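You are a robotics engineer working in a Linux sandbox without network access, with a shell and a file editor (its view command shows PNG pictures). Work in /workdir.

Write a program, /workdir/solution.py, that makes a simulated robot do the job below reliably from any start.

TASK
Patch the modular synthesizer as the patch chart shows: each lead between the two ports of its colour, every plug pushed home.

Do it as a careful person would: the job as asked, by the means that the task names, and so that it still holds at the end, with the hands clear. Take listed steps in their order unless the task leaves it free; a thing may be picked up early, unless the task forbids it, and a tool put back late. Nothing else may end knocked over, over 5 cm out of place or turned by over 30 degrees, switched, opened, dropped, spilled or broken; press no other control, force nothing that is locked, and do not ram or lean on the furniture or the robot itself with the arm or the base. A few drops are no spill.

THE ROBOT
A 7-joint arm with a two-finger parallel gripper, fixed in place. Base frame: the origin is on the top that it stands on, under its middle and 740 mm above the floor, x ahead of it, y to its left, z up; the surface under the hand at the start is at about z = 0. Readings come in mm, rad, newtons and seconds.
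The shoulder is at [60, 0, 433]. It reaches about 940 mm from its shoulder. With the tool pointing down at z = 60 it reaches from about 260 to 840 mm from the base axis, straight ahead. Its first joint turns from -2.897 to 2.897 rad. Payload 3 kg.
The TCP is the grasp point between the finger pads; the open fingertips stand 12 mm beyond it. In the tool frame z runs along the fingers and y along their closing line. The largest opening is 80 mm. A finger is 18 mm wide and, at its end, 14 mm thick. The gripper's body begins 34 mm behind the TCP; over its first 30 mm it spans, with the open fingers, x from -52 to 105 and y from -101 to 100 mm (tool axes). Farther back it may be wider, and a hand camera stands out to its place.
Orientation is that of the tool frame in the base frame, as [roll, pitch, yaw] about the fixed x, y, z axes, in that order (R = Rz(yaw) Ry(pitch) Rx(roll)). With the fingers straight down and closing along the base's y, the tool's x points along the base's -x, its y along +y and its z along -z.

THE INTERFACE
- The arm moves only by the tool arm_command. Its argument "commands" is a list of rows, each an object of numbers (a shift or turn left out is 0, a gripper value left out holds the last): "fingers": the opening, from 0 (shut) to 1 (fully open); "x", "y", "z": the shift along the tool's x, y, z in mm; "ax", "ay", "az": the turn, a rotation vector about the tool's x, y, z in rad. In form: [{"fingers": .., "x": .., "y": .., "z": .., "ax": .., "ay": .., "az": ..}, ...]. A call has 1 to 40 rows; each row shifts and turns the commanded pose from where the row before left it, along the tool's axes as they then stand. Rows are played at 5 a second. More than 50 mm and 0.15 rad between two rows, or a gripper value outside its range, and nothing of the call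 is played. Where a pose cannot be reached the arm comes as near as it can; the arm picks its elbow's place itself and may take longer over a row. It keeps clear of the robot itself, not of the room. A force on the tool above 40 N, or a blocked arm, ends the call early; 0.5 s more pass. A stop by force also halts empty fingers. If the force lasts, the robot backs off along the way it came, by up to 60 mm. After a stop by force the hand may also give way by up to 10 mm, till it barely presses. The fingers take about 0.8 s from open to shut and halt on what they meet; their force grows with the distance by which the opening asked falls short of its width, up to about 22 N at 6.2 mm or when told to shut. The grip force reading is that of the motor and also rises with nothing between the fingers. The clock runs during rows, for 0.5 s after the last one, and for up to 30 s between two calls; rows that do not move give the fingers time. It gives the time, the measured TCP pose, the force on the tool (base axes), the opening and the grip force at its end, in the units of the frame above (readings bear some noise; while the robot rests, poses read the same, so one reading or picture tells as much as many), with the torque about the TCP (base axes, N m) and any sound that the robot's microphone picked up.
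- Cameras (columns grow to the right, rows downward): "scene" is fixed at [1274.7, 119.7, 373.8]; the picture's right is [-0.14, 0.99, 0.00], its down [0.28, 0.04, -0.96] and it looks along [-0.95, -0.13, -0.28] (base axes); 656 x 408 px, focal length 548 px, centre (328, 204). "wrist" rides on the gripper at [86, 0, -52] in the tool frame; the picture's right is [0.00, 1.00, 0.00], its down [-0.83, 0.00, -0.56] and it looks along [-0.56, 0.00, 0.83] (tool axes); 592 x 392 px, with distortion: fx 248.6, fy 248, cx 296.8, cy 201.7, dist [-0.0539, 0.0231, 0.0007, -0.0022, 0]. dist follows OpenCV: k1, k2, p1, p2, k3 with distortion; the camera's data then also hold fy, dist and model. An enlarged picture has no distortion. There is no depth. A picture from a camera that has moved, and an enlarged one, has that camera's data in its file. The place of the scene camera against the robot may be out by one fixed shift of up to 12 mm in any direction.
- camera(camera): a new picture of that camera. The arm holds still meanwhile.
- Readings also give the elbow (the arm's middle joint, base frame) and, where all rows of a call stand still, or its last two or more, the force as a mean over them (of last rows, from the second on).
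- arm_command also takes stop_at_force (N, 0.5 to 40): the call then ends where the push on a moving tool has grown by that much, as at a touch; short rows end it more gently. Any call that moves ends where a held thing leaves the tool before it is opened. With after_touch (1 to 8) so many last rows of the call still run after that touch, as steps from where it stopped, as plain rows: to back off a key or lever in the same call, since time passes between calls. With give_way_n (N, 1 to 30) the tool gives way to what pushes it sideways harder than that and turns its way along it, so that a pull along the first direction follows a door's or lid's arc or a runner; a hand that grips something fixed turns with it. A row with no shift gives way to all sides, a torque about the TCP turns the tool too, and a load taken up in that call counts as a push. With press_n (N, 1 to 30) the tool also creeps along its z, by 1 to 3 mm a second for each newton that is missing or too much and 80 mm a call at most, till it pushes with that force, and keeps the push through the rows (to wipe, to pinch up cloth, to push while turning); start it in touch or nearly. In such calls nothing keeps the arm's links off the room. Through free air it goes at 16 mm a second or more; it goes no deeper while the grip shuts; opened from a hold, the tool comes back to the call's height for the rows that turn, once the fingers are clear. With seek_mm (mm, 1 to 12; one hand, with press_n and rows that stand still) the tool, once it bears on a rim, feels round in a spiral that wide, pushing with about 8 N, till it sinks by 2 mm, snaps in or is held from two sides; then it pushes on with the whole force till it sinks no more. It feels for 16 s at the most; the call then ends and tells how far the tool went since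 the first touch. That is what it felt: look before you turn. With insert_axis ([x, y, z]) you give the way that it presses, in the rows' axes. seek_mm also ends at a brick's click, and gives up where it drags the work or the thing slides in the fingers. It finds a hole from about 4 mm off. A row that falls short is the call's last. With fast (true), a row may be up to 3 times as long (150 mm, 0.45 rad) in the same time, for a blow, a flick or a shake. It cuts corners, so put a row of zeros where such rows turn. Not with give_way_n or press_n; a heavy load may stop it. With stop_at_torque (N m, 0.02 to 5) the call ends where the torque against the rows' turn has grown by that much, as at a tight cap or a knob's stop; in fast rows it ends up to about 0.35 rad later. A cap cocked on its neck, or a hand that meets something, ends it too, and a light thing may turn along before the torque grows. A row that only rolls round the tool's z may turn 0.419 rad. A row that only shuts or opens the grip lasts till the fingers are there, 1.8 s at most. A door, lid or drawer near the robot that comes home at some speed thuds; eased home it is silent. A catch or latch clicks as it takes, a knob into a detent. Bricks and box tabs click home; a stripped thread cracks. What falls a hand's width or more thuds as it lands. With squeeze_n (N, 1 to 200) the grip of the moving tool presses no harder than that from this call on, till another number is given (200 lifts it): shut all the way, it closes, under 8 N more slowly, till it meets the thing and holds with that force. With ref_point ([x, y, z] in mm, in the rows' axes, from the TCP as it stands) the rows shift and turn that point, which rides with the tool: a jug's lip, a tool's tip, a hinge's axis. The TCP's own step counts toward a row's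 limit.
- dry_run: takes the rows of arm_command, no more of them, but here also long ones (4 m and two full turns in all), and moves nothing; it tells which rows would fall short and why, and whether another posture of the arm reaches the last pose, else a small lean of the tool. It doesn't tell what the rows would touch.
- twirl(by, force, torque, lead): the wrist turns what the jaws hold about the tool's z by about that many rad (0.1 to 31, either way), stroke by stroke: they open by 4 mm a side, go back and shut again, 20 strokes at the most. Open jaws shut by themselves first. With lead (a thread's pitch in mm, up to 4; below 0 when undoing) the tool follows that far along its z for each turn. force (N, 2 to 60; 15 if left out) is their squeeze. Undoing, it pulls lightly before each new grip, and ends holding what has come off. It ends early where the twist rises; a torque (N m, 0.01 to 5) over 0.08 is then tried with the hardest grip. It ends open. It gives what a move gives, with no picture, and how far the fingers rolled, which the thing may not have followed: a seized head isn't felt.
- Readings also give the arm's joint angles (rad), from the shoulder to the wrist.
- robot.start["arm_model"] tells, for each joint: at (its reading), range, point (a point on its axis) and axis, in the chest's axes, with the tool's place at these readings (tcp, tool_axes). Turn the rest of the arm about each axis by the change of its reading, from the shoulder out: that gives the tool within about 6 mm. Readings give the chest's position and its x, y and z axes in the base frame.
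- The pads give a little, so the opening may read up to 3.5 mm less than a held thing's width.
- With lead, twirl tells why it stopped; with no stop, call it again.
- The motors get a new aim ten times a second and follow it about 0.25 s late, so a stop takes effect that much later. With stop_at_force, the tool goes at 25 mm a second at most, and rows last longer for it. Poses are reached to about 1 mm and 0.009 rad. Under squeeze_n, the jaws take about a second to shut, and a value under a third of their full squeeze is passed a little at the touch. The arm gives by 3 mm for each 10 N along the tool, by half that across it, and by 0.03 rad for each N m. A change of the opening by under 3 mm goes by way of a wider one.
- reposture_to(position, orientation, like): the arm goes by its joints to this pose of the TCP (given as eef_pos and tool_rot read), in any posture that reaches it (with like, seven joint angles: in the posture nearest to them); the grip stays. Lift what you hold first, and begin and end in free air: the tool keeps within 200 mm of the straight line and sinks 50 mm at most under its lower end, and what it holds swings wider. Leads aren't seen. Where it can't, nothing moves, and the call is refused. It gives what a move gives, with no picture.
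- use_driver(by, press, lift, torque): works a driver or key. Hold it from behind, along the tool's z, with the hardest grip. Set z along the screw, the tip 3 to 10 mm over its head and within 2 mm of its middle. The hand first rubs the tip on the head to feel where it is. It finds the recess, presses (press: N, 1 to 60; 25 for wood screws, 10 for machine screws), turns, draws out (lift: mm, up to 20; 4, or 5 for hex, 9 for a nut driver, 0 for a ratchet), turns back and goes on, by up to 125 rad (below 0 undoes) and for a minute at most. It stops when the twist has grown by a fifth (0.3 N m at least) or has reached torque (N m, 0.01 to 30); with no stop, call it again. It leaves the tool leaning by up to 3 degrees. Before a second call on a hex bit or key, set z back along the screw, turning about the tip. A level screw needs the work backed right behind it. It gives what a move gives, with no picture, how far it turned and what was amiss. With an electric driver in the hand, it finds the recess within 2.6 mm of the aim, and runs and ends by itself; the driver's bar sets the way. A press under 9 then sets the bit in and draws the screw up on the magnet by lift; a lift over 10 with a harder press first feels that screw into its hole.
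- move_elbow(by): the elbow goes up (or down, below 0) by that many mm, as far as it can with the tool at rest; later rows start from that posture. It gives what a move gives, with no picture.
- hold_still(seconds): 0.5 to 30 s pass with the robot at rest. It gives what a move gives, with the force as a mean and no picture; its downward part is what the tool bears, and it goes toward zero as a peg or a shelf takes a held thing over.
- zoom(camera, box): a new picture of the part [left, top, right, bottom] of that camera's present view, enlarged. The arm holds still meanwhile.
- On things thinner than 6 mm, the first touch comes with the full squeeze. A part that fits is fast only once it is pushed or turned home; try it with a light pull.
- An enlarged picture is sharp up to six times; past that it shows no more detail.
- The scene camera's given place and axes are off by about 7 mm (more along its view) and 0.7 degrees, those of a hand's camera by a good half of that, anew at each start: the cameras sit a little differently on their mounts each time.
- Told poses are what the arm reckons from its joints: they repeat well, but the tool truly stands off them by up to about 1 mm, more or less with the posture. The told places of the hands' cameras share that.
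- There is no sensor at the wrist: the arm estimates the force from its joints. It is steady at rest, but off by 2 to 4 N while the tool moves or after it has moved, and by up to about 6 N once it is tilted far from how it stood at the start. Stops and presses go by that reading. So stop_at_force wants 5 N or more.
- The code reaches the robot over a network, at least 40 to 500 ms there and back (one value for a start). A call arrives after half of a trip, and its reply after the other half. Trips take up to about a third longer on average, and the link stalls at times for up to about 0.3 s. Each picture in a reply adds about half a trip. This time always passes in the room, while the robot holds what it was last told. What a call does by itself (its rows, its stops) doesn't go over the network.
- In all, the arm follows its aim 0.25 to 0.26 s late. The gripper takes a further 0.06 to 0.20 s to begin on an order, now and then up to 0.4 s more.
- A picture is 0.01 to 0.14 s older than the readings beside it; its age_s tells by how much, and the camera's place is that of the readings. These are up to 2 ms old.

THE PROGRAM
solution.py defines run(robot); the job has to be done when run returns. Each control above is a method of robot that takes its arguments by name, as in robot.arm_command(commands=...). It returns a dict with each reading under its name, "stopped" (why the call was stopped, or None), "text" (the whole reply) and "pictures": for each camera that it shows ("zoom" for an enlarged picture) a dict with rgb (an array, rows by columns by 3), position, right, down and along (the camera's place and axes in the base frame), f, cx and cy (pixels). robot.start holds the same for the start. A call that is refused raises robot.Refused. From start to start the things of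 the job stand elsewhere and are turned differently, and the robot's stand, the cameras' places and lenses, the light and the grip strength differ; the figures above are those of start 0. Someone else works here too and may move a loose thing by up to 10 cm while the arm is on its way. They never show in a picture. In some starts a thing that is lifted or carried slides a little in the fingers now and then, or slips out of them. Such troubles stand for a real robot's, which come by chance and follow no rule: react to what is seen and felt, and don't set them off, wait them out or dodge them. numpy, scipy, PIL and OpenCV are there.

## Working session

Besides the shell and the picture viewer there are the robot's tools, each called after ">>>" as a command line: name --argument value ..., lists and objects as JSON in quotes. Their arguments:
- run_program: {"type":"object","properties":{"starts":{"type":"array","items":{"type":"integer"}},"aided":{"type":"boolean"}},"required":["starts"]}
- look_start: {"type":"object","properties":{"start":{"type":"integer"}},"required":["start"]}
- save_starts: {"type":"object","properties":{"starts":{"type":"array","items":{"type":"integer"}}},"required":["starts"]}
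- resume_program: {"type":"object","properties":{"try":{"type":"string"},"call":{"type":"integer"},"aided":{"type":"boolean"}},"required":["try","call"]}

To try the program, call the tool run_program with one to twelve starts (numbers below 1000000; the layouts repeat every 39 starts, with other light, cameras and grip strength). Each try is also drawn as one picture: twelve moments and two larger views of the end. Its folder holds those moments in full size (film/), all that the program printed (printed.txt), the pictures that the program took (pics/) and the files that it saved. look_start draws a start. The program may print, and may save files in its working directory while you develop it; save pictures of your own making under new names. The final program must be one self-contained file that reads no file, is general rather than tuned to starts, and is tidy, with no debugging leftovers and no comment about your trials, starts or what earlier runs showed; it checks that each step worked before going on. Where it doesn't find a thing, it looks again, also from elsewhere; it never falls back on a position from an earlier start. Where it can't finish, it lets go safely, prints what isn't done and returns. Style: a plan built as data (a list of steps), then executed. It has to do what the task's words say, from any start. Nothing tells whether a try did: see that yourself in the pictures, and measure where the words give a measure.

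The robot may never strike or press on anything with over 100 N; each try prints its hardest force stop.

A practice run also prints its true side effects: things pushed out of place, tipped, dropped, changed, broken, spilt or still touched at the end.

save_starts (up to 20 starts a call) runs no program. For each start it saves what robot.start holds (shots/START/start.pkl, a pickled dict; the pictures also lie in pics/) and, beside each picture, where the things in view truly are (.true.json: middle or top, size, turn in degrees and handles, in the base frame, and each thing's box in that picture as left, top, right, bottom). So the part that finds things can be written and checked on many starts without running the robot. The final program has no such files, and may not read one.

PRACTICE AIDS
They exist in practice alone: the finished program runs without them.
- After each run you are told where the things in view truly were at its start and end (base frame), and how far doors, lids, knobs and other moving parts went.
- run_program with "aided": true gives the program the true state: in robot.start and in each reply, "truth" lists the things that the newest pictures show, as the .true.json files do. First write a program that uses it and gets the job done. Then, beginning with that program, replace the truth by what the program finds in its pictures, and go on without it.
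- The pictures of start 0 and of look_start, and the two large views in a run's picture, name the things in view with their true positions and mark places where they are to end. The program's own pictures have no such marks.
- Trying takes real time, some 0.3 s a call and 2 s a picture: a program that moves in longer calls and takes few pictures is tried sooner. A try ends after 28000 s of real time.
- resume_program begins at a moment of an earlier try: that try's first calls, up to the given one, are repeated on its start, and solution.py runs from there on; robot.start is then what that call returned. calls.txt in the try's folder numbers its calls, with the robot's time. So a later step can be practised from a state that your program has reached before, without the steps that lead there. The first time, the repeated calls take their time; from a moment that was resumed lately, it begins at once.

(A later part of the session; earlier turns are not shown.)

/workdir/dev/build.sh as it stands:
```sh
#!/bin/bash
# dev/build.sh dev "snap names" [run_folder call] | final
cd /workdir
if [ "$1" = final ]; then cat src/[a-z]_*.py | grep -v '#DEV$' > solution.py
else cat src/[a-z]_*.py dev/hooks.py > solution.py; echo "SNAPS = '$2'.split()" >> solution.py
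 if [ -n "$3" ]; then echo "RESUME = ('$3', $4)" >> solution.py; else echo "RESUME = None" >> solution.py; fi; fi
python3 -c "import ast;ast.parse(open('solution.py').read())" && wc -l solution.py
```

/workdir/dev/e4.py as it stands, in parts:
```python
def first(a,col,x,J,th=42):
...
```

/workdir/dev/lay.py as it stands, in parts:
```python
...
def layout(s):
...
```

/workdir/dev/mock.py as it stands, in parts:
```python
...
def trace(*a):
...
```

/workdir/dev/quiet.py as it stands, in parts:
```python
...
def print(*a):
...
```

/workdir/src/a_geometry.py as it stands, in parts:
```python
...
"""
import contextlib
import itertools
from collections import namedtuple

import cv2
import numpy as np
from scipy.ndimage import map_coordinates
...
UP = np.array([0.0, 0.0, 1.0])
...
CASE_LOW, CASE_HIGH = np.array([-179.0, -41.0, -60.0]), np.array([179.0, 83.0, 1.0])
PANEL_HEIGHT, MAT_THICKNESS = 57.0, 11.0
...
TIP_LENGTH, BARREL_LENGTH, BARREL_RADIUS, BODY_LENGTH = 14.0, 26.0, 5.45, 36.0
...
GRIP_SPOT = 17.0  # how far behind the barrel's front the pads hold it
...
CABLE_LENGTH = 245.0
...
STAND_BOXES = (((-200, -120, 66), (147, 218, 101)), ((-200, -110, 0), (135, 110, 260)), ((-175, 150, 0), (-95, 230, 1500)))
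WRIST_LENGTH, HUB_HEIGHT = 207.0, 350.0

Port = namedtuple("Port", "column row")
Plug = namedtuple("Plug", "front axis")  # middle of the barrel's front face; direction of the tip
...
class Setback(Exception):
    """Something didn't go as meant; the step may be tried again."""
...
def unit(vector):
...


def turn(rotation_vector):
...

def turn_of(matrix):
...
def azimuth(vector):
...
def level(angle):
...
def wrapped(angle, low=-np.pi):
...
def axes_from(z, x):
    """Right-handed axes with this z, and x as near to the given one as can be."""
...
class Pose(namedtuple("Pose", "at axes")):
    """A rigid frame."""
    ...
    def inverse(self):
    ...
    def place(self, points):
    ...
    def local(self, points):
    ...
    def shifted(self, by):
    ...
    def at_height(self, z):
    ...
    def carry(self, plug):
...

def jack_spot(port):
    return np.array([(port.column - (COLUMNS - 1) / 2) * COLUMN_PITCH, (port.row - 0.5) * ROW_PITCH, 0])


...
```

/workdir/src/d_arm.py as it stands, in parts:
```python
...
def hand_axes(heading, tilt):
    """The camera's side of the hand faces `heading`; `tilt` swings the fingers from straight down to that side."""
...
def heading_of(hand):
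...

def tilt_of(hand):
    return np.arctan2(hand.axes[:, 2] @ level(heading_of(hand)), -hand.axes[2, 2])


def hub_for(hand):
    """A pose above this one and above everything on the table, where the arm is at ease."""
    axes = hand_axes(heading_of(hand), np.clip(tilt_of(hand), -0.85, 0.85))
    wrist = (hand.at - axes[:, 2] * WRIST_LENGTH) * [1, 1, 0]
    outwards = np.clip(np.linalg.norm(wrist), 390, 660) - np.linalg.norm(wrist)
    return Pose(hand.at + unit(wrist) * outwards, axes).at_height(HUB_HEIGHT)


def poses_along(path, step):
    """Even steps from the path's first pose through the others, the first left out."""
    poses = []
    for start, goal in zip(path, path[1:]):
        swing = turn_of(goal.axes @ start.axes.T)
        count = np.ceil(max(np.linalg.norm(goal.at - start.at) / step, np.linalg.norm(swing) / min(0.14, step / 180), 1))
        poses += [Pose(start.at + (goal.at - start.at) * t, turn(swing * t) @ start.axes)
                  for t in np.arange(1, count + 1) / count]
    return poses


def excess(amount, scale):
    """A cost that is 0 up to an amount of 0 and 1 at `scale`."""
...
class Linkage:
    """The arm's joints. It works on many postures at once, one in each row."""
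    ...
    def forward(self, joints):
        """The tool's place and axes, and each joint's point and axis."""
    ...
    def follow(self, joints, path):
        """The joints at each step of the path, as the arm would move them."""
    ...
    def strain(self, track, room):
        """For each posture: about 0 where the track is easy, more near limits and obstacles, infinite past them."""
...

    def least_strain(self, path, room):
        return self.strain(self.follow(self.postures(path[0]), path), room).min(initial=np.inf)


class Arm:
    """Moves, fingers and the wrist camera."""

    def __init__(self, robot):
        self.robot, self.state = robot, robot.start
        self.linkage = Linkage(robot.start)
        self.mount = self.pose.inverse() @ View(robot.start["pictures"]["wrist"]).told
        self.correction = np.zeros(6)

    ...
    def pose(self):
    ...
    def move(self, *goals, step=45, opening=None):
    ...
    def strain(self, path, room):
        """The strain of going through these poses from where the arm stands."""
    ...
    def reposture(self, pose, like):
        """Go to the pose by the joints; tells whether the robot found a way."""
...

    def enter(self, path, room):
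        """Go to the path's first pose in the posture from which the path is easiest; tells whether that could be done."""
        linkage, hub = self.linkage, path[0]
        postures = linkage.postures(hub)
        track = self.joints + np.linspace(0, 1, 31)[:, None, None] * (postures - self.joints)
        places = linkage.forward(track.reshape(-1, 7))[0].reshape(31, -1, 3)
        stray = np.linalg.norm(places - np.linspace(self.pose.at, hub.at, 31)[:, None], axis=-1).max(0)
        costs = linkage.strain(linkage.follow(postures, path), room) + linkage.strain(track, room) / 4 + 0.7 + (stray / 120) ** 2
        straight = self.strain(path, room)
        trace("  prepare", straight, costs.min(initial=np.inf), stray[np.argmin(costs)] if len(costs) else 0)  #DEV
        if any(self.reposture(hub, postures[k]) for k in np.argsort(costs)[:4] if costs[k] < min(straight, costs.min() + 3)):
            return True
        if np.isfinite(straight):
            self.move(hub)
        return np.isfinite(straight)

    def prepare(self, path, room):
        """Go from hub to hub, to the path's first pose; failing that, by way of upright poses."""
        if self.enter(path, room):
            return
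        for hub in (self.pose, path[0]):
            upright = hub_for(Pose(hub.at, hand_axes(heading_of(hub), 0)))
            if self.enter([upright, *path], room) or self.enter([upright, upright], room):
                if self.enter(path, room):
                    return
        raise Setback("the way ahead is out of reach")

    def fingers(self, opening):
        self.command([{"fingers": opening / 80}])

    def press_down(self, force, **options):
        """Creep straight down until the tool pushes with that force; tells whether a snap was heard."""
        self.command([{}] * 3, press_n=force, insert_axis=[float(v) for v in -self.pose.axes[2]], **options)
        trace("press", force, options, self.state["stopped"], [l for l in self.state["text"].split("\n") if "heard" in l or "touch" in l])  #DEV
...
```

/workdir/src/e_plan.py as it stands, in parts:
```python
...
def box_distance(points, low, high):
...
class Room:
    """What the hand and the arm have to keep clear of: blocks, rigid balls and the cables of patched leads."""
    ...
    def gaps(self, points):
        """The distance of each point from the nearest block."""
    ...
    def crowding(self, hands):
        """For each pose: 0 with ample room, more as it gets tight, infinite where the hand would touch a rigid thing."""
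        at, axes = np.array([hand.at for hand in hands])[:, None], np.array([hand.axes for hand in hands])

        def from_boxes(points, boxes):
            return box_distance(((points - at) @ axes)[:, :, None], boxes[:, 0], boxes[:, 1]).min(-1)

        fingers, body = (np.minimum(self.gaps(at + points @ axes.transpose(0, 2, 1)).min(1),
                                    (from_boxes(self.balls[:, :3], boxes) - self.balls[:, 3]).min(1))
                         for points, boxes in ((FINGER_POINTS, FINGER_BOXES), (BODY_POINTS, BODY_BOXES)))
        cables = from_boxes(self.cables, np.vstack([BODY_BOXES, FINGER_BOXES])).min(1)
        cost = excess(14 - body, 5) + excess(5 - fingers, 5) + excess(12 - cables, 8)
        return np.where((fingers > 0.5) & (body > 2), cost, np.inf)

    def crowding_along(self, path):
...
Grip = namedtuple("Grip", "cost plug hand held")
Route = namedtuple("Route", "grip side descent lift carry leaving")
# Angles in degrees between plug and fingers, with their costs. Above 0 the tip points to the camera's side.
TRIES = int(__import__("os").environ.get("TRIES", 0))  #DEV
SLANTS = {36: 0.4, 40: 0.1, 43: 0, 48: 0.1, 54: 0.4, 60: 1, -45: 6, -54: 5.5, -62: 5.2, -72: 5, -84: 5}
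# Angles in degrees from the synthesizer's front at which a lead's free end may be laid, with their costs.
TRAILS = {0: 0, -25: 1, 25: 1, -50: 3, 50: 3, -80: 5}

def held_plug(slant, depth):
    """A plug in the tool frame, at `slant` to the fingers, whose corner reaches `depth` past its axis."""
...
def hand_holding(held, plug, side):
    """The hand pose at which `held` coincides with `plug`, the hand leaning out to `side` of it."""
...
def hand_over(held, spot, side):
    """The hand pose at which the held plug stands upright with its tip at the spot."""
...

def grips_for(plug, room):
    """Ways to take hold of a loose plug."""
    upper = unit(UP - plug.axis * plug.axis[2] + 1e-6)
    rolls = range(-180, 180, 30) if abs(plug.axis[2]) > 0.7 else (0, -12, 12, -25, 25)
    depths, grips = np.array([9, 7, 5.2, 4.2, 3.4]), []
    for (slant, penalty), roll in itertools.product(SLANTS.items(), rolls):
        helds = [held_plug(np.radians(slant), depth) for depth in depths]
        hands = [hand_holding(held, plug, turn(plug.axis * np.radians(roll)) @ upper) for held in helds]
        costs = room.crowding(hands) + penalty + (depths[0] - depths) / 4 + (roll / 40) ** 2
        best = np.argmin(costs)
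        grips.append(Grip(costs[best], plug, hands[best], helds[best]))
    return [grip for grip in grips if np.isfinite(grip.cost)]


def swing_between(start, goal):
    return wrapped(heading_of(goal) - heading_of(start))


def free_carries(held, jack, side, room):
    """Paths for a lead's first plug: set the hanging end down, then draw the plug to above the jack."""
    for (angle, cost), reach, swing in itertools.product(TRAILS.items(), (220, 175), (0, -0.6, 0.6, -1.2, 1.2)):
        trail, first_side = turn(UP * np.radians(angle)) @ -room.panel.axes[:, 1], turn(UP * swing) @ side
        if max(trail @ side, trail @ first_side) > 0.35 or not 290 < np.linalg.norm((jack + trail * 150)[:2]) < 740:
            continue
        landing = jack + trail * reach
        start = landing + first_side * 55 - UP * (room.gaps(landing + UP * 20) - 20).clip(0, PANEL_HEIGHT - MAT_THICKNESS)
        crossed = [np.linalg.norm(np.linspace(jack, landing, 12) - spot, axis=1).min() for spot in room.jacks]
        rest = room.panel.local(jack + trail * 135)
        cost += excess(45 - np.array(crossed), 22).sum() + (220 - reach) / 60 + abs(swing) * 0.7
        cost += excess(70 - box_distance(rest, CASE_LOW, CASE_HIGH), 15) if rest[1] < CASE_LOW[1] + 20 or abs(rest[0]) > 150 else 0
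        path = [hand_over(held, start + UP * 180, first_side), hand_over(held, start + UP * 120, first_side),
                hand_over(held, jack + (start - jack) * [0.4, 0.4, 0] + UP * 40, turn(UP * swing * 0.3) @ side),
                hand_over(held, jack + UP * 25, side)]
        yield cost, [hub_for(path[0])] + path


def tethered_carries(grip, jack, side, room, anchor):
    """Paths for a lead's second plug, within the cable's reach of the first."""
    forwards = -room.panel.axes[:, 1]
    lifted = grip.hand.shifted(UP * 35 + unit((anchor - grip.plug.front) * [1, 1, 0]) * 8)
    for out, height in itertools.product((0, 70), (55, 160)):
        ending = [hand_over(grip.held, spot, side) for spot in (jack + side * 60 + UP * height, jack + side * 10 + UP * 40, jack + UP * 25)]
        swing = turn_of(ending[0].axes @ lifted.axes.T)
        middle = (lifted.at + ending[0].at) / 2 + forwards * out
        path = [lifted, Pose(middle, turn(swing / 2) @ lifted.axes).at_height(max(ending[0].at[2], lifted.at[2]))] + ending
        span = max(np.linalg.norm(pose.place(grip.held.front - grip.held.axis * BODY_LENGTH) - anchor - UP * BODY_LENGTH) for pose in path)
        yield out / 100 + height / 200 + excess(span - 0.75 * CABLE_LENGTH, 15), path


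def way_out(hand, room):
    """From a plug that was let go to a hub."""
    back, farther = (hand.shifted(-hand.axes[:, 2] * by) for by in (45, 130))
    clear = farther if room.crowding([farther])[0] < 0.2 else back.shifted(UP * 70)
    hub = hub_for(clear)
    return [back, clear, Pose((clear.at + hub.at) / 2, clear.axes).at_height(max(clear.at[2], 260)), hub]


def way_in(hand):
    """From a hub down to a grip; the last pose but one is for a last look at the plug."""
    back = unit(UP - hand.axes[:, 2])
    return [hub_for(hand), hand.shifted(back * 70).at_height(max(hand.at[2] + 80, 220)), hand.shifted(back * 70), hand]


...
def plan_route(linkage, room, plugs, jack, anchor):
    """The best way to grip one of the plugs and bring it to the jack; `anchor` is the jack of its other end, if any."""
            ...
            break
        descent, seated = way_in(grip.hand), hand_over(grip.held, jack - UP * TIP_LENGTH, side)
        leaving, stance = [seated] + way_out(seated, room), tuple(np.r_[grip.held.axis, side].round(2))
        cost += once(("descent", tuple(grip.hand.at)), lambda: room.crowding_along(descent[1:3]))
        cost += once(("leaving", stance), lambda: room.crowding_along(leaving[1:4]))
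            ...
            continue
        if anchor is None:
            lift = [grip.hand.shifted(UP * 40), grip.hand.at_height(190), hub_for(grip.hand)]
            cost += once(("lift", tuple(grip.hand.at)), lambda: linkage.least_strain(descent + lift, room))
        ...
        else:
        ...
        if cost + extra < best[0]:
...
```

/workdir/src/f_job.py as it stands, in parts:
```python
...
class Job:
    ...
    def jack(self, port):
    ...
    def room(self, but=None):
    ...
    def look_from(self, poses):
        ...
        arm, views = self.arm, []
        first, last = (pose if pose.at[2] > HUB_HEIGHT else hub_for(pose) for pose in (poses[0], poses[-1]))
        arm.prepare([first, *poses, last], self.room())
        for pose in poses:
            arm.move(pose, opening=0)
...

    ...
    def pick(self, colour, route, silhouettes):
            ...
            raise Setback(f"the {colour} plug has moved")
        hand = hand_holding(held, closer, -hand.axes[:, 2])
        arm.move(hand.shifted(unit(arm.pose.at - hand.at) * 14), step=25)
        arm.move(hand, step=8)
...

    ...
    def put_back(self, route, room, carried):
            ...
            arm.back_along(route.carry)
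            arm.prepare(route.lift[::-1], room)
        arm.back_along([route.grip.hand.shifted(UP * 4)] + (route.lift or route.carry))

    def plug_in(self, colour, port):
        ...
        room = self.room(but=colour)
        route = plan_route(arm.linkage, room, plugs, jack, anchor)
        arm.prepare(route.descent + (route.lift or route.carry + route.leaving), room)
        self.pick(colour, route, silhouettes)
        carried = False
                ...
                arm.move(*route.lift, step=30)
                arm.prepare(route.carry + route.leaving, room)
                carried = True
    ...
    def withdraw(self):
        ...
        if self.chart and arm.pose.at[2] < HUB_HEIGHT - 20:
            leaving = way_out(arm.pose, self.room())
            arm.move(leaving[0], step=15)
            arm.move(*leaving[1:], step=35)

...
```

```bash
cd /workdir && python3 - <<'E'
def sub(f,a,b):
    s=open(f).read(); assert s.count(a)==1,(f,a,s.count(a)); open(f,'w').write(s.replace(a,b))
s=open('src/d_arm.py').read()
a=s.index('def tilt_of(hand)'); b=s.index('def poses_along')
s=s[:a]+'''def hub_for(hand):
    """An upright pose above this one and above everything on the table, where the arm is at ease."""
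    radius = np.clip(np.linalg.norm(hand.at[:2]), 400, 660)
    return Pose(level(azimuth(hand.at)) * radius + UP * HUB_HEIGHT, hand_axes(heading_of(hand), 0))


'''+s[b:]
a=s.index('    def enter(self'); b=s.index('    def fingers(self')
s=s[:a]+'''    def prepare(self, path, room):
        """Go from hub to hub, to the path's first pose, in the posture from which the path is easiest."""
        linkage, hub = self.linkage, path[0]
        postures = linkage.postures(hub)
        track = self.joints + np.linspace(0, 1, 31)[:, None, None] * (postures - self.joints)
        places = linkage.forward(track.reshape(-1, 7))[0].reshape(31, -1, 3)
        stray = np.linalg.norm(places - np.linspace(self.pose.at, hub.at, 31)[:, None], axis=-1).max(0)
        costs = linkage.strain(linkage.follow(postures, path), room) + linkage.strain(track, room) / 4 + 0.7 + (stray / 120) ** 2
        straight = self.strain(path, room)
        trace("  prepare", straight, costs.min(initial=np.inf), stray[np.argmin(costs)] if len(costs) else 0)  #DEV
        if any(self.reposture(hub, postures[k]) for k in np.argsort(costs)[:5] if costs[k] < straight):
            return
        if not np.isfinite(straight):
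            raise Setback("the way ahead is out of reach")
        self.move(hub)

'''+s[b:]
open('src/d_arm.py','w').write(s)
sub('src/a_geometry.py','WRIST_LENGTH, HUB_HEIGHT = 207.0, 350.0','HUB_HEIGHT = 350.0')
sub('src/e_plan.py','''    hub = hub_for(clear)
    return [back, clear, Pose((clear.at + hub.at) / 2, clear.axes).at_height(max(clear.at[2], 260)), hub]''','''    hub = hub_for(hand)
    return [back, clear, between(clear, hub).at_height(max(clear.at[2], 270)), hub]''')
sub('src/e_plan.py','''    return [hub_for(hand), hand.shifted(back * 70).at_height(max(hand.at[2] + 80, 220)), hand.shifted(back * 70), hand]''',
'''    hub, near = hub_for(hand), hand.shifted(back * 70)
    return [hub, Pose(near.at, between(near, hub).axes).at_height(max(hand.at[2] + 80, 220)), near, hand]''')
sub('src/e_plan.py','''        swing = turn_of(ending[0].axes @ lifted.axes.T)
        middle = (lifted.at + ending[0].at) / 2 + forwards * out
        path = [lifted, Pose(middle, turn(swing / 2) @ lifted.axes).at_height(max(ending[0].at[2], lifted.at[2]))] + ending
''','''        middle = between(lifted, ending[0]).shifted(forwards * out)
        path = [lifted, middle.at_height(max(ending[0].at[2], lifted.at[2]))] + ending
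''')
sub('src/a_geometry.py','''def jack_spot(port):''','''def between(start, goal, share=0.5):
    return Pose(start.at + (goal.at - start.at) * share, turn(turn_of(goal.axes @ start.axes.T) * share) @ start.axes)


def jack_spot(port):''')
sub('src/d_arm.py','''        poses += [Pose(start.at + (goal.at - start.at) * t, turn(swing * t) @ start.axes)
                  for t in np.arange(1, count + 1) / count]
''','''        poses += [between(start, goal, share) for share in np.arange(1, count + 1) / count]
''')
sub('src/e_plan.py','grip.hand.at_height(190), hub_for(grip.hand)]','Pose(grip.hand.at, descent[1].axes).at_height(200), descent[0]]')
# skewed grips
s=open('src/e_plan.py').read()
a=s.index('def grips_for'); b=s.index('def swing_between')
s=s[:a]+'''def grips_for(plug, room):
    """Ways to take hold of a loose plug: rolled round it, or a little askew, so that the pads turn it as they shut."""
    upper, spot = unit(UP - plug.axis * plug.axis[2] + 1e-6), plug.front - plug.axis * GRIP_SPOT
    if abs(plug.axis[2]) > 0.7:
        stances = [(roll, 0) for roll in range(-180, 180, 30)]
    else:
        stances = [(0, 0), (-12, 0), (12, 0), (-25, 0), (25, 0), (0, -14), (0, 14)]
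    depths, grips = np.array([9, 7, 5.2, 4.2, 3.4]), []
    for (slant, penalty), (roll, skew) in itertools.product(SLANTS.items(), stances):
        axis = turn(upper * np.radians(skew)) @ plug.axis
        helds = [held_plug(np.radians(slant), depth) for depth in depths]
        hands = [hand_holding(held, Plug(spot + axis * GRIP_SPOT, axis), turn(axis * np.radians(roll)) @ upper) for held in helds]
        costs = room.crowding(hands) + penalty + (depths[0] - depths) / 4 + (roll / 40) ** 2 + abs(skew) / 7
        best = np.argmin(costs)
        grips.append(Grip(costs[best], plug, hands[best], helds[best]))
    return [grip for grip in grips if np.isfinite(grip.cost)]


'''+s[b:]
open('src/e_plan.py','w').write(s)
sub('src/f_job.py','''        hand = hand_holding(held, closer, -hand.axes[:, 2])
''','''        hand = hand_holding(hand.inverse().carry(plug), closer, UP) if False else follow_plug(hand, plug, closer)
''')
sub('src/f_job.py','hand_holding(hand.inverse().carry(plug), closer, UP) if False else follow_plug(hand, plug, closer)','Pose(closer.front, axes_from(closer.axis, hand.axes[:, 1])) @ Pose(plug.front, axes_from(plug.axis, hand.axes[:, 1])).inverse() @ hand')
sub('src/e_plan.py','excess(12 - cables, 8)','excess(12 - cables, 16)')
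sub('src/e_plan.py','-45: 6, -54: 5.5, -62: 5.2, -72: 5, -84: 5}','-45: 3, -54: 2.5, -62: 2.2, -72: 2, -84: 2}')
E
python3 dev/mock.py 6 10 13 9 | cut -c1-110
```

```text
== start 6
orange 4B    route slant 40 lean 40 cost [4.83 3.9  0.45 0.46] n 56 via [ -43. -169.  168.] 0.0
purple 5B    route slant 43 lean 40 cost [1.78 5.38 0.93 0.97] n 60 via [ -43. -169.  167.] 0.0
purple 3B    route slant -54 lean 170 cost [2.89 0.02 1.03 0.13] n 26 via [  39. -107.   89.] -3.0
orange 5F    route slant -72 lean 170 cost [3.29 0.1  1.8  0.82] n 15 via [-34. -80.  88.] -7.0
blue   2B    route slant 43 lean 40 cost [1.78 1.3  0.23 0.23] n 8 via [ -43. -169.  167.] 0.0
blue   4F    route slant -72 lean -170 cost [2.   0.11 1.2  0.93] n 17 via [-44. -65.  88.] 8.0
yellow 1B    route slant 43 lean 40 cost [1.78 1.62 0.4  0.4 ] n 10 via [ -43. -169.  167.] 0.0
yellow 3F    route slant -62 lean -170 cost [2.51 0.04 0.6  0.16] n 6 via [-50. -60.  89.] 4.0
green  0B    route slant 43 lean 30 cost [1.78 1.26 0.57 0.57] n 18 via [ -33. -163.  167.] 0.0
green  2F    route slant -72 lean -180 cost [2.   0.14 0.72 0.44] n 7 via [-54. -76.  88.] -11.0
red    0F    route slant 43 lean 140 cost [1.78 0.75 4.87 1.59] n 60 via [ 126. -192.  167.] 0.0
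red    1F    route slant 43 lean -180 cost [0.09 0.24 1.63 1.24] n 7 via [ 25. -77.  88.] 7.0
sim time 500 repostures 9
== start 10
orange 4B    route slant 43 lean -40 cost [1.78 1.45 1.56 1.21] n 48 via [  64. -202.  167.] -34.0
purple 5B    route slant 43 lean -40 cost [1.78 0.36 2.2  1.56] n 47 via [  64. -202.  167.] -34.0
purple 3B  FAIL no way was found to grip the plug and bring it to its jack
orange 5F    route slant 43 lean -160 cost [0.   0.21 0.72 0.45] n 5 via [ -1. -73.  88.] 8.0
blue   2B    route slant 40 lean 40 cost [2.83 4.52 2.84 0.7 ] n 44 via [  -6. -154.  168.] -34.0
blue   4F    route slant 48 lean -170 cost [0.1  0.13 0.54 0.26] n 3 via [-48. -79.  88.] 6.0
yellow 1B  FAIL no way was found to grip the plug and bring it to its jack
yellow 3F    route slant 43 lean 160 cost [0.   0.19 0.73 0.12] n 2 via [-52. -63.  88.] 6.0
green  0B    route slant 43 lean -40 cost [1.78 7.81 4.76 0.96] n 57 via [  63. -196.  167.] -69.0
green  2F    route slant 43 lean -180 cost [0.   0.16 2.91 0.06] n 9 via [-36. -67.  88.] 4.0
red    0F  FAIL no way was found to grip the plug and bring it to its jack
red    1F    route slant 54 lean -180 cost [0.5  0.15 2.27 0.93] n 17 via [-10. -90.  89.] 5.0
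sim time 446 repostures 19
== start 13
orange 4B    route slant 40 lean 40 cost [4.83 1.78 0.09 0.09] n 10 via [ -43. -169.  168.] 0.0
purple 5B    route slant 43 lean 40 cost [1.78 5.51 0.47 0.43] n 38 via [ -43. -169.  167.] 0.0
purple 3B    route slant -62 lean -180 cost [2.2  0.3  0.89 0.22] n 6 via [ 46. -85.  89.] -1.0
orange 5F    route slant -62 lean 150 cost [2.2  0.   0.76 0.47] n 12 via [-64. -83.  89.] 1.0
blue   2B    route slant 40 lean 40 cost [2.83 3.26 0.26 0.26] n 22 via [ -43. -169.  168.] 0.0
blue   4F    route slant -72 lean -170 cost [2.   0.09 0.64 0.39] n 12 via [-47. -62.  88.] 8.0
yellow 1B    route slant 43 lean 40 cost [1.78 2.02 0.51 0.51] n 22 via [ -43. -169.  167.] 0.0
yellow 3F    route slant -72 lean -180 cost [2.   0.05 0.71 0.4 ] n 2 via [-64. -72.  88.] 7.0
green  0B    route slant 43 lean 20 cost [1.78 0.59 0.94 0.94] n 18 via [ -23. -158.  167.] 0.0
green  2F    route slant -72 lean -180 cost [2.   0.21 0.86 0.58] n 12 via [-60. -70.  88.] 13.0
red    0F    route slant 43 lean 140 cost [ 1.78  0.74 11.57  8.44] n 60 via [ 126. -192.  167.] 0.0
       margin 0.04 cpu 1.3
red    1F    route slant -54 lean -170 cost [2.5  0.14 0.61 0.32] n 12 via [ 34. -78.  89.] 6.0
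sim time 487 repostures 6
== start 9
orange 4B    route slant 43 lean -40 cost [1.78 2.33 1.72 1.21] n 56 via [  64. -202.  167.] -34.0
purple 5B    route slant 43 lean -170 cost [1.78 0.89 7.83 0.47] n 60 via [-205. -104.  213.] 0.0
purple 3B    route slant 43 lean 150 cost [0.   0.25 0.41 0.13] n 2 via [-28. -51.  88.] -9.0
orange 5F    route slant 48 lean 170 cost [0.51 0.22 0.68 0.39] n 5 via [-19. -58.  88.] 9.0
blue   2B    route slant 40 lean 40 cost [2.83 1.92 3.   2.31] n 32 via [  -6. -154.  168.] -34.0
blue   4F    route slant 48 lean -170 cost [0.1  0.14 0.63 0.35] n 4 via [-57. -64.  88.] 7.0
yellow 1B    route slant 43 lean -40 cost [ 1.78 11.25  4.03  0.52] n 60 via [  64. -157.  167.] -34.0
yellow 3F    route slant 43 lean -180 cost [0.   0.15 0.43 0.15] n 3 via [-37. -68.  88.] 2.0
green  0B    route slant -62 lean 160 cost [ 3.94  4.13 14.69  4.88] n 61 via [ 115. -180.  165.] -34.0
green  2F  FAIL no way was found to grip the plug and bring it to its jack
red    0F    route slant -84 lean 160 cost [3.74 0.71 5.5  1.97] n 34 via [ 116. -179.  166.] -34.0
red    1F  FAIL no way was found to grip the plug and bring it to its jack
sim time 497 repostures 21
```

```bash
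cd /workdir && cat > dev/k7.py <<'E'
exec(open('/workdir/dev/offline.py').read())
def trace(*a): pass
for s in (10,9,4):
  st=pickle.load(open('/workdir/shots/%d/start.pkl'%s,'rb')); o,F=layout(s); panel=Pose(o,F); L=Linkage(st)
  n=F@unit([-.03,-.86,.5]); chart=Pose(panel.place([60,246,160]),axes_from(n,np.cross(UP,n))); room=Room(panel,chart)
  for col in (0,1,2,4,5):
    out=[]
    for lean,slant in ((20,43),(30,43),(40,43),(50,43),(40,40)):
      held=held_plug(np.radians(slant),4.2); jack=panel.place(jack_spot(Port(col,1)))
      side=turn(UP*np.radians(lean))@F[:,1]; seated=hand_over(held,jack-UP*14,side); lv=[seated]+way_out(seated,room)
      P=L.postures(seated); P=P[(P[:,6]<0)&(np.abs(P[:,2])<1.6)]
      if not len(P): out.append('none'); continue
      q=P[np.argmin(np.abs(P[:,2]))]
      out.append('%d/%d c%.1f '%(lean,slant,room.crowding([seated])[0])+' '.join('%.2f'%L.follow(q[None],lv[:k+1])[-1,0,6] for k in range(0,5)))
    print(s,col,' | '.join(out))
E
python3 dev/k7.py
```

```text
10 0 20/43 c0.2 -3.26 -3.34 -3.47 -3.96 -4.46 | 30/43 c0.1 -3.20 -3.28 -3.44 -4.12 -4.70 | 40/43 c0.1 -3.17 -3.26 -3.45 -4.18 -4.77 | 50/43 c0.1 -3.12 -3.21 -3.43 -4.29 -4.89 | 40/40 c0.1 -3.18 -3.29 -3.50 -4.21 -4.75
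10 1 20/43 cinf -3.36 -3.42 -3.56 -4.07 -4.58 | 30/43 c5.8 -3.29 -3.36 -3.49 -4.19 -4.85 | 40/43 c0.6 -3.27 -3.35 -3.51 -4.26 -4.92 | 50/43 cinf -3.24 -3.31 -3.48 -4.40 -5.08 | 40/40 c0.1 -3.29 -3.38 -3.56 -4.30 -4.91
10 2 20/43 cinf -3.46 -3.51 -3.63 -4.13 -4.71 | 30/43 cinf -3.40 -3.45 -3.61 -4.26 -4.95 | 40/43 c0.6 -3.38 -3.44 -3.62 -4.37 -5.05 | 50/43 cinf -3.32 -3.39 -3.56 -4.44 -5.17 | 40/40 c0.1 -3.41 -3.48 -3.63 -4.37 -5.06
10 4 none | none | none | none | none
10 5 none | none | none | none | none
9 0 20/43 c0.2 -3.14 -3.23 -3.43 -4.18 -4.76 | 30/43 c0.1 -3.11 -3.19 -3.40 -4.36 -4.95 | 40/43 c0.1 -3.11 -3.16 -3.36 -4.56 -5.13 | 50/43 c0.1 -3.05 -3.11 -3.32 -4.69 -5.23 | 40/40 c0.1 -3.06 -3.16 -3.43 -4.49 -5.03
9 1 20/43 cinf -3.26 -3.35 -3.54 -4.26 -4.83 | 30/43 c5.8 -3.21 -3.29 -3.48 -4.31 -4.95 | 40/43 c0.6 -3.18 -3.25 -3.44 -4.49 -5.15 | 50/43 cinf -3.13 -3.19 -3.39 -4.63 -5.28 | 40/40 c0.1 -3.20 -3.28 -3.50 -4.55 -5.14
9 2 20/43 cinf -3.38 -3.44 -3.61 -4.33 -5.02 | 30/43 cinf -3.34 -3.41 -3.61 -4.44 -5.13 | 40/43 c0.6 -3.35 -3.39 -3.58 -4.60 -5.37 | 50/43 cinf -3.32 -3.35 -3.47 -4.72 -5.49 | 40/40 c0.1 -3.38 -3.42 -3.58 -4.64 -5.35
9 4 none | none | 40/43 c1.1 -3.53 -3.58 -3.77 -4.76 -5.40 | 50/43 cinf -3.46 -3.50 -3.63 -4.84 -5.58 | none
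9 5 none | none | none | 50/43 cinf -3.54 -3.58 -3.72 -4.98 -5.59 | none
4 0 20/43 c0.2 -3.21 -3.29 -3.42 -4.04 -4.61 | 30/43 c0.1 -3.20 -3.28 -3.44 -4.12 -4.70 | 40/43 c0.1 -3.17 -3.26 -3.45 -4.19 -4.77 | 50/43 c0.1 -3.12 -3.21 -3.43 -4.30 -4.90 | 40/40 c0.1 -3.19 -3.27 -3.48 -4.32 -4.88
4 1 20/43 cinf -3.36 -3.43 -3.56 -4.07 -4.60 | 30/43 c5.8 -3.30 -3.36 -3.50 -4.19 -4.86 | 40/43 c0.6 -3.28 -3.35 -3.51 -4.27 -4.93 | 50/43 cinf -3.24 -3.31 -3.48 -4.41 -5.09 | 40/40 c0.1 -3.30 -3.38 -3.56 -4.31 -4.93
4 2 20/43 cinf -3.46 -3.51 -3.64 -4.14 -4.72 | 30/43 cinf -3.41 -3.46 -3.61 -4.26 -4.96 | 40/43 c0.6 -3.39 -3.45 -3.63 -4.38 -5.07 | 50/43 cinf -3.33 -3.40 -3.56 -4.45 -5.19 | 40/40 c0.1 -3.41 -3.48 -3.63 -4.38 -5.07
4 4 none | none | none | none | none
4 5 none | none | none | none | none
```

```bash
cd /workdir && python3 - <<'E'
def sub(f,a,b):
    s=open(f).read(); assert s.count(a)==1,(f,a,s.count(a)); open(f,'w').write(s.replace(a,b))
sub('src/a_geometry.py','HUB_HEIGHT = 350.0','WRIST_LENGTH, HUB_HEIGHT = 207.0, 350.0')
sub('src/a_geometry.py','import contextlib\nimport itertools\nfrom collections import namedtuple\n','import contextlib\nimport heapq\nimport itertools\nfrom collections import namedtuple\nfrom functools import partial\n')
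s=open('src/d_arm.py').read()
a=s.index('def hub_for(hand)'); b=s.index('def poses_along')
s=s[:a]+'''def tilt_of(hand):
    return np.arctan2(hand.axes[:, 2] @ level(heading_of(hand)), -hand.axes[2, 2])


def hub_for(hand, swing=0.0, tilted=False):
    """A pose above this one and above everything on the table, where the arm is at ease."""
    axes = hand_axes(heading_of(hand) + swing, np.clip(tilt_of(hand), -0.85, 0.85) if tilted else 0)
    wrist = (hand.at - axes[:, 2] * WRIST_LENGTH) * [1, 1, 0]
    outwards = np.clip(np.linalg.norm(wrist), 400, 660) - np.linalg.norm(wrist)
    return Pose(hand.at + unit(wrist) * outwards, axes).at_height(HUB_HEIGHT)


def hubs_for(hand):
    """Hubs with their costs; the others are for when the wrist can't reach the first."""
    return [(abs(swing) / 2 + tilted / 4, hub_for(hand, swing, tilted)) for swing in (0, -0.8, 0.8) for tilted in (False, True)]


'''+s[b:]
a=s.index('    def least_strain('); b=s.index('class Arm:')
s=s[:a].rstrip()+'\n\n\n'+s[b:]
a=s.index('    def prepare(self'); b=s.index('    def fingers(self')
s=s[:a]+'''    def prepare(self, before, after, room):
        """Go from hub to hub, to the first pose, in the posture from which the poses before and after the hardest are easiest."""
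        linkage, hub, path = self.linkage, before[0], before + after
        postures = linkage.follow(linkage.postures(before[-1]), before[::-1])[-1]
        track = self.joints + np.linspace(0, 1, 31)[:, None, None] * (postures - self.joints)
        places = linkage.forward(track.reshape(-1, 7))[0].reshape(31, -1, 3)
        stray = np.linalg.norm(places - np.linspace(self.pose.at, hub.at, 31)[:, None], axis=-1).max(0)
        change = np.minimum(linkage.strain(track, room) / 4, 5) + 0.7 + (stray / 120) ** 2
        costs, straight = linkage.strain(linkage.follow(postures, path), room) + change, self.strain(path, room)
        trace("  prepare", straight, costs.min(initial=np.inf), stray[np.argmin(costs)] if len(costs) else 0)  #DEV
        if any(self.reposture(hub, postures[k]) for k in np.argsort(costs)[:5] if costs[k] < straight):
            return
        if not np.isfinite(straight):
            raise Setback("the way ahead is out of reach")
        self.move(hub)

'''+s[b:]
open('src/d_arm.py','w').write(s)

s=open('src/e_plan.py').read()
a=s.index('def free_carries')
s=s[:a]+'''def free_carries(held, jack, side, room):
    """Paths for a lead's first plug: set the hanging end down, then draw the plug to above the jack."""
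    for (angle, cost), reach, swing in itertools.product(TRAILS.items(), (220, 175), (0, -0.6, 0.6, -1.2, 1.2)):
        trail, first_side = turn(UP * np.radians(angle)) @ -room.panel.axes[:, 1], turn(UP * swing) @ side
        if max(trail @ side, trail @ first_side) > 0.35 or not 290 < np.linalg.norm((jack + trail * 150)[:2]) < 740:
            continue
        landing = jack + trail * reach
        start = landing + first_side * 55 - UP * (room.gaps(landing + UP * 20) - 20).clip(0, PANEL_HEIGHT - MAT_THICKNESS)
        crossed = [np.linalg.norm(np.linspace(jack, landing, 12) - spot, axis=1).min() for spot in room.jacks]
        rest = room.panel.local(jack + trail * 135)
        cost += excess(45 - np.array(crossed), 22).sum() + (220 - reach) / 60 + abs(swing) * 0.7
        cost += excess(70 - box_distance(rest, CASE_LOW, CASE_HIGH), 15) if rest[1] < CASE_LOW[1] + 20 or abs(rest[0]) > 150 else 0
        yield cost, [hand_over(held, start + UP * 180, first_side), hand_over(held, start + UP * 120, first_side),
                     hand_over(held, jack + (start - jack) * [0.4, 0.4, 0] + UP * 40, turn(UP * swing * 0.3) @ side),
                     hand_over(held, jack + UP * 25, side)]


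def tethered_carries(grip, jack, side, room, anchor):
    """Paths for a lead's second plug, within the cable's reach of the first."""
    forwards = -room.panel.axes[:, 1]
    lifted = grip.hand.shifted(UP * 35 + unit((anchor - grip.plug.front) * [1, 1, 0]) * 8)
    for out, height in itertools.product((0, 70), (55, 160)):
        ending = [hand_over(grip.held, spot, side) for spot in (jack + side * 60 + UP * height, jack + side * 10 + UP * 40, jack + UP * 25)]
        middle = between(lifted, ending[0]).shifted(forwards * out)
        path = [lifted, middle.at_height(max(ending[0].at[2], lifted.at[2]))] + ending
        span = max(np.linalg.norm(pose.place(grip.held.front - grip.held.axis * BODY_LENGTH) - anchor - UP * BODY_LENGTH) for pose in path)
        yield out / 100 + height / 200 + excess(span - 0.75 * CABLE_LENGTH, 15), path


def ways_out(hand, room):
    """From a plug that was let go to a hub, with their costs."""
    back, farther = (hand.shifted(-hand.axes[:, 2] * by) for by in (45, 130))
    clear = farther if room.crowding([farther])[0] < 0.2 else back.shifted(UP * 70)
    ways = [(cost, [back, clear, between(clear, hub).at_height(max(clear.at[2], 270)), hub]) for cost, hub in hubs_for(hand)]
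    return [(cost + room.crowding_along(way), way) for cost, way in ways]


def ways_in(hand, room):
    """From a hub down to a grip, with their costs; the last pose but one is for a last look at the plug."""
    near = hand.shifted(unit(UP - hand.axes[:, 2]) * 70)
    ways = [(cost, [hub, Pose(near.at, between(near, hub).axes).at_height(max(near.at[2] + 20, 220)), near, hand])
            for cost, hub in hubs_for(hand)]
    return [(cost + room.crowding_along(way[:3]), way) for cost, way in ways]


class Planner:
    """A best-first search for the way to grip one of the plugs and bring it to the jack.

    `anchor` is the jack of the lead's other end, if that is in. Each stage checks one more part of a route
    and yields what may follow, with the least that it can cost. The arm's joints are followed outwards from
    the seated plug, for each posture that reaches it.
    """

    def __init__(self, linkage, room, jack, anchor):
        self.linkage, self.room, self.jack, self.anchor = linkage, room, jack, anchor
        self.sides = [turn(UP * angle) @ room.panel.axes[:, 1] for angle in np.radians(np.arange(0, 360, 10))]
        self.slants, self.crowdings, self.stances = set(), {}, {}

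    def best_route(self, plugs):
        order, queue = itertools.count(), []
        found = [(grip.cost, partial(self.take, grip)) for plug in plugs for grip in grips_for(plug, self.room)]
        for count in range(900):
            for cost, stage in found:
                if np.isfinite(cost):
                    heapq.heappush(queue, (cost, next(order), stage))
            if not queue:
                break
            cost, _, stage = heapq.heappop(queue)
            if isinstance(stage, Route):
                trace("route", "slant %.0f" % np.degrees(np.arctan2(stage.grip.held.axis[0], stage.grip.held.axis[2])), "lean %.0f" % np.degrees(wrapped(azimuth(stage.side) - azimuth(self.room.panel.axes[:, 1]))), "cost %.1f grip %.1f" % (cost, stage.grip.cost), "n", count, "via", self.room.panel.local(stage.carry[-4].at - self.jack + self.room.panel.at).round(), np.degrees(swing_between(stage.carry[-1], stage.carry[-4])).round())  #DEV
                return stage
            found = stage()
        trace("route none", count)  #DEV
        raise Setback("no way was found to grip the plug and bring it to its jack")

    def strains(self, postures, path):
        track = self.linkage.follow(postures, path)
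        return self.linkage.strain(track, self.room), track[-1]

    def take(self, grip):
        """Check the way to the grip. A first plug needs only the best grip of each slant."""
        slant, postures = tuple(grip.held.axis), self.linkage.postures(grip.hand)
        if slant in self.slants or not len(postures):
            return
        cost, descent = min(((cost + self.strains(postures, way[::-1])[0].min(), way) for cost, way in ways_in(grip.hand, self.room)),
                            key=lambda item: item[0])
        if np.isfinite(cost):
            yield grip.cost + cost, partial(self.lean, grip.cost + cost, grip, descent)

    def lean(self, cost, grip, descent):
        """Choose the side that the hand leans to at the jack."""
        slant = tuple(grip.held.axis)
        if slant in self.slants:
            return
        if self.anchor is None:
            self.slants.add(slant)
        hands = [hand_over(grip.held, self.jack - UP * TIP_LENGTH, side) for side in self.sides]
        if tuple(grip.held.front) not in self.crowdings:
            self.crowdings[tuple(grip.held.front)] = self.room.crowding(hands)
        for side, seated, crowding in zip(self.sides, hands, self.crowdings[tuple(grip.held.front)]):
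            total = cost + crowding + (swing_between(grip.hand, seated) / (4 if self.anchor is None else 1)) ** 2
            yield total, partial(self.seat, total, Route(grip, side, descent, [], None, [seated]))

    def seat(self, cost, route):
        """Check the way out from the jack, and choose the carry."""
        (seated,), stance = route.leaving, tuple(np.r_[route.grip.held.axis, route.side])
        if stance not in self.stances:
            postures, ways = self.linkage.postures(seated), ways_out(seated, self.room)
            strains = np.array([extra + self.strains(postures, [seated] + way)[0] for extra, way in ways])
            easy = np.isfinite(strains).any(0)
            self.stances[stance] = postures[easy], strains.min(0)[easy], [ways[k][1] for k in strains.argmin(0)[easy]]
        postures, strains, exits = self.stances[stance]
        if self.anchor is None:
            carries = free_carries(route.grip.held, self.jack, route.side, self.room)
        else:
            carries = tethered_carries(route.grip, self.jack, route.side, self.room, self.anchor)
        for extra, carry in carries if len(postures) else []:
            costs = cost + extra + strains
            yield costs.min(), partial(self.carry, costs, route._replace(carry=carry), postures, exits)

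    def carry(self, costs, route, postures, exits):
        """Check the carry, and choose the hub that the arm comes from."""
        crowding = self.room.crowding_along(route.carry)
        if not np.isfinite(crowding):
            return
        strains, postures = self.strains(postures, route.leaving + route.carry[::-1])
        costs, hand = costs + crowding + strains / 2, route.grip.hand
        if self.anchor is None:
            hub, above = route.descent[:2]
            lift = [hand.shifted(UP * 40), Pose(hand.at, above.axes).at_height(200), hub]
            starts = [(extra, [hub], route._replace(lift=lift, carry=[hub] + route.carry)) for extra, hub in hubs_for(route.carry[0])]
        else:
            starts = [(0, way, route._replace(descent=way)) for _, way in ways_in(hand, self.room)] if np.isfinite(costs).any() else []
        for extra, way, whole in starts:
            yield costs.min() + extra, partial(self.begin, costs + extra, whole, postures, exits, way + route.carry[:1])

    def begin(self, costs, route, postures, exits, way):
        costs = costs + self.strains(postures, way[::-1])[0] / 2
        yield costs.min(), route._replace(leaving=route.leaving + exits[np.argmin(costs)])


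'''
s=s.replace('TRAILS = {0: 0, -25: 1, 25: 1, -50: 3, 50: 3, -80: 5}','TRAILS = {0: 0, -15: 0.4, 15: 0.4, -30: 1.2, 30: 1.2, -50: 3, 50: 3, -80: 5}')
s=s.replace('TRIES = int(__import__("os").environ.get("TRIES", 0))  #DEV\n','')
open('src/e_plan.py','w').write(s)

sub('src/f_job.py','''        first, last = (pose if pose.at[2] > HUB_HEIGHT else hub_for(pose) for pose in (poses[0], poses[-1]))
        arm.prepare([first, *poses, last], self.room())
''','''        first, last = (pose if pose.at[2] > HUB_HEIGHT else hub_for(pose, tilted=True) for pose in (poses[0], poses[-1]))
        arm.prepare([first, poses[0]], [*poses[1:], last], self.room())
''')
sub('src/f_job.py','''        route = plan_route(arm.linkage, room, plugs, jack, anchor)
        arm.prepare(route.descent + (route.lift or route.carry + route.leaving), room)
''','''        route = Planner(arm.linkage, room, jack, anchor).best_route(plugs)
        if route.lift:
            arm.prepare(route.descent, route.lift, room)
        else:
            arm.prepare(route.descent + route.carry + route.leaving[:1], route.leaving[1:], room)
''')
sub('src/f_job.py','arm.prepare(route.carry + route.leaving, room)','arm.prepare(route.carry + route.leaving[:1], route.leaving[1:], room)')
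sub('src/f_job.py','arm.prepare(route.lift[::-1], room)','arm.prepare(route.lift[::-1], [], room)')
sub('src/f_job.py','''            leaving = way_out(arm.pose, self.room())
''','''            room = self.room()
            _, leaving = min(ways_out(arm.pose, room), key=lambda way: min(way[0], 99) + min(arm.strain(way[1], room), 99))
''')
E
time python3 dev/mock.py 6 10 13 9 | cut -c1-110
```

```text
== start 6
orange 4B    route slant 40 lean 40 cost 4.3 grip 2.8 n 56 via [ -43. -169.  168.] 0.0
purple 5B    route slant 43 lean 40 cost 7.6 grip 1.8 n 131 via [ -43. -169.  167.] 0.0
purple 3B    route slant -62 lean -180 cost 3.7 grip 2.3 n 364 via [  45. -107.   89.] -3.0
orange 5F    route slant -72 lean 170 cost 6.3 grip 3.3 n 100 via [-34. -80.  88.] -7.0
blue   2B    route slant 43 lean 40 cost 3.4 grip 1.8 n 33 via [ -43. -169.  167.] 0.0
blue   4F    route slant -62 lean -170 cost 3.3 grip 2.2 n 185 via [-44. -65.  89.] 8.0
yellow 1B    route slant 43 lean 40 cost 4.1 grip 1.8 n 51 via [ -43. -169.  167.] 0.0
yellow 3F    route slant -62 lean -170 cost 3.6 grip 2.5 n 48 via [-50. -60.  89.] 4.0
green  0B    route slant 43 lean 30 cost 3.2 grip 1.8 n 56 via [ -33. -163.  167.] 0.0
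green  2F    route slant -72 lean -180 cost 3.7 grip 2.0 n 91 via [-54. -76.  88.] -11.0
red    0F    route slant 43 lean 140 cost 6.4 grip 1.8 n 167 via [  67. -241.  167.] 0.0
red    1F    route slant 40 lean -180 cost 2.6 grip 0.2 n 254 via [  8. -92.  88.] 7.0
sim time 508 repostures 11
== start 10
orange 4B    route slant 43 lean -90 cost 5.2 grip 1.8 n 109 via [  66. -220.  167.] 0.0
purple 5B    route slant 43 lean -140 cost 5.7 grip 1.8 n 176 via [ -67. -241.  167.] 0.0
purple 3B  FAIL no way was found to grip the plug and bring it to its jack
orange 5F    route slant 43 lean -170 cost 1.5 grip 0.0 n 122 via [-10. -75.  88.] 11.0
blue   2B    route slant 43 lean 140 cost 6.1 grip 1.8 n 95 via [  67. -241.  167.] 0.0
blue   4F  FAIL no way was found to grip the plug and bring it to its jack
yellow 1B    route slant 43 lean 140 cost 9.6 grip 1.8 n 142 via [  67. -241.  167.] 0.0
       margin 0.07 cpu 5.1
yellow 3F    route slant -62 lean 150 cost 4.4 grip 3.0 n 15 via [-36. -48.  89.] 11.0
green  0B    route slant -62 lean 60 cost 14.1 grip 6.0 n 56 via [  10. -154.  165.] -69.0
green  2F    route slant 54 lean -170 cost 1.8 grip 0.4 n 65 via [-20. -62.  89.] 4.0
red    0F  FAIL no way was found to grip the plug and bring it to its jack
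red    1F    route slant 43 lean -180 cost 2.7 grip 0.3 n 145 via [-10. -90.  88.] 5.0
sim time 438 repostures 12
== start 13
orange 4B    route slant 40 lean 40 cost 5.7 grip 4.8 n 28 via [ -43. -169.  168.] 0.0
purple 5B    route slant 43 lean -40 cost 7.4 grip 1.8 n 135 via [ -32. -162.  167.] 69.0
purple 3B    route slant -54 lean 170 cost 3.2 grip 2.5 n 89 via [ 26. -80.  89.] -4.0
orange 5F    route slant 48 lean 160 cost 1.8 grip 0.1 n 70 via [-59. -86.  88.] -4.0
blue   2B    route slant 43 lean 140 cost 6.3 grip 1.8 n 94 via [  67. -241.  167.] 0.0
blue   4F    route slant -54 lean -170 cost 8.3 grip 6.9 n 91 via [-22. -60.  87.] 18.0
yellow 1B    route slant 43 lean 40 cost 4.7 grip 1.8 n 60 via [ -43. -169.  167.] 0.0
yellow 3F    route slant -62 lean -170 cost 3.5 grip 2.2 n 68 via [-58. -71.  89.] 2.0
green  0B    route slant 43 lean 30 cost 3.7 grip 1.8 n 92 via [ -33. -163.  167.] 0.0
green  2F    route slant -62 lean -170 cost 3.8 grip 2.2 n 157 via [-55. -70.  89.] 8.0
red    0F    route slant 40 lean 140 cost 8.9 grip 2.8 n 184 via [  67. -241.  168.] 0.0
       margin 0.13 cpu 6.1
red    1F    route slant -62 lean -170 cost 3.7 grip 2.2 n 170 via [ 15. -94.  89.] -4.0
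sim time 510 repostures 11
== start 9
orange 4B    route slant 43 lean 140 cost 6.1 grip 1.8 n 132 via [  67. -241.  167.] 0.0
purple 5B    route slant 43 lean -140 cost 6.0 grip 1.8 n 180 via [ -67. -241.  167.] 0.0
purple 3B    route slant 43 lean -180 cost 1.1 grip 0.0 n 82 via [ 29. -99.  88.] 1.0
orange 5F    route slant 48 lean -170 cost 3.8 grip 1.7 n 87 via [  7. -53.  88.] 4.0
blue   2B    route slant 43 lean 140 cost 5.3 grip 1.8 n 78 via [  67. -241.  167.] 0.0
blue   4F    route slant 43 lean -170 cost 1.5 grip 0.0 n 61 via [-40. -64.  88.] 16.0
yellow 1B    route slant 43 lean 140 cost 7.0 grip 1.8 n 112 via [  67. -241.  167.] 0.0
yellow 3F    route slant 48 lean -180 cost 1.3 grip 0.3 n 40 via [-21. -60.  88.] 7.0
green  0B    route slant 54 lean 140 cost 10.1 grip 2.1 n 184 via [  67. -242.  166.] 0.0
       margin 0.06 cpu 5.6
green  2F    route slant 54 lean -170 cost 2.5 grip 1.0 n 57 via [-21. -65.  89.] 13.0
red    0F    route slant 48 lean 160 cost 6.9 grip 1.8 n 137 via [ 146. -204.  167.] 0.0
red    1F    route slant 43 lean -180 cost 2.4 grip 0.6 n 48 via [ 37. -72.  88.] 23.0
sim time 554 repostures 18
real	2m17.613s
user	2m16.870s
sys	0m0.336s
```

```bash
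cd /workdir && dev/build.sh dev "grip in done setback"
```

```text
1340 solution.py
```

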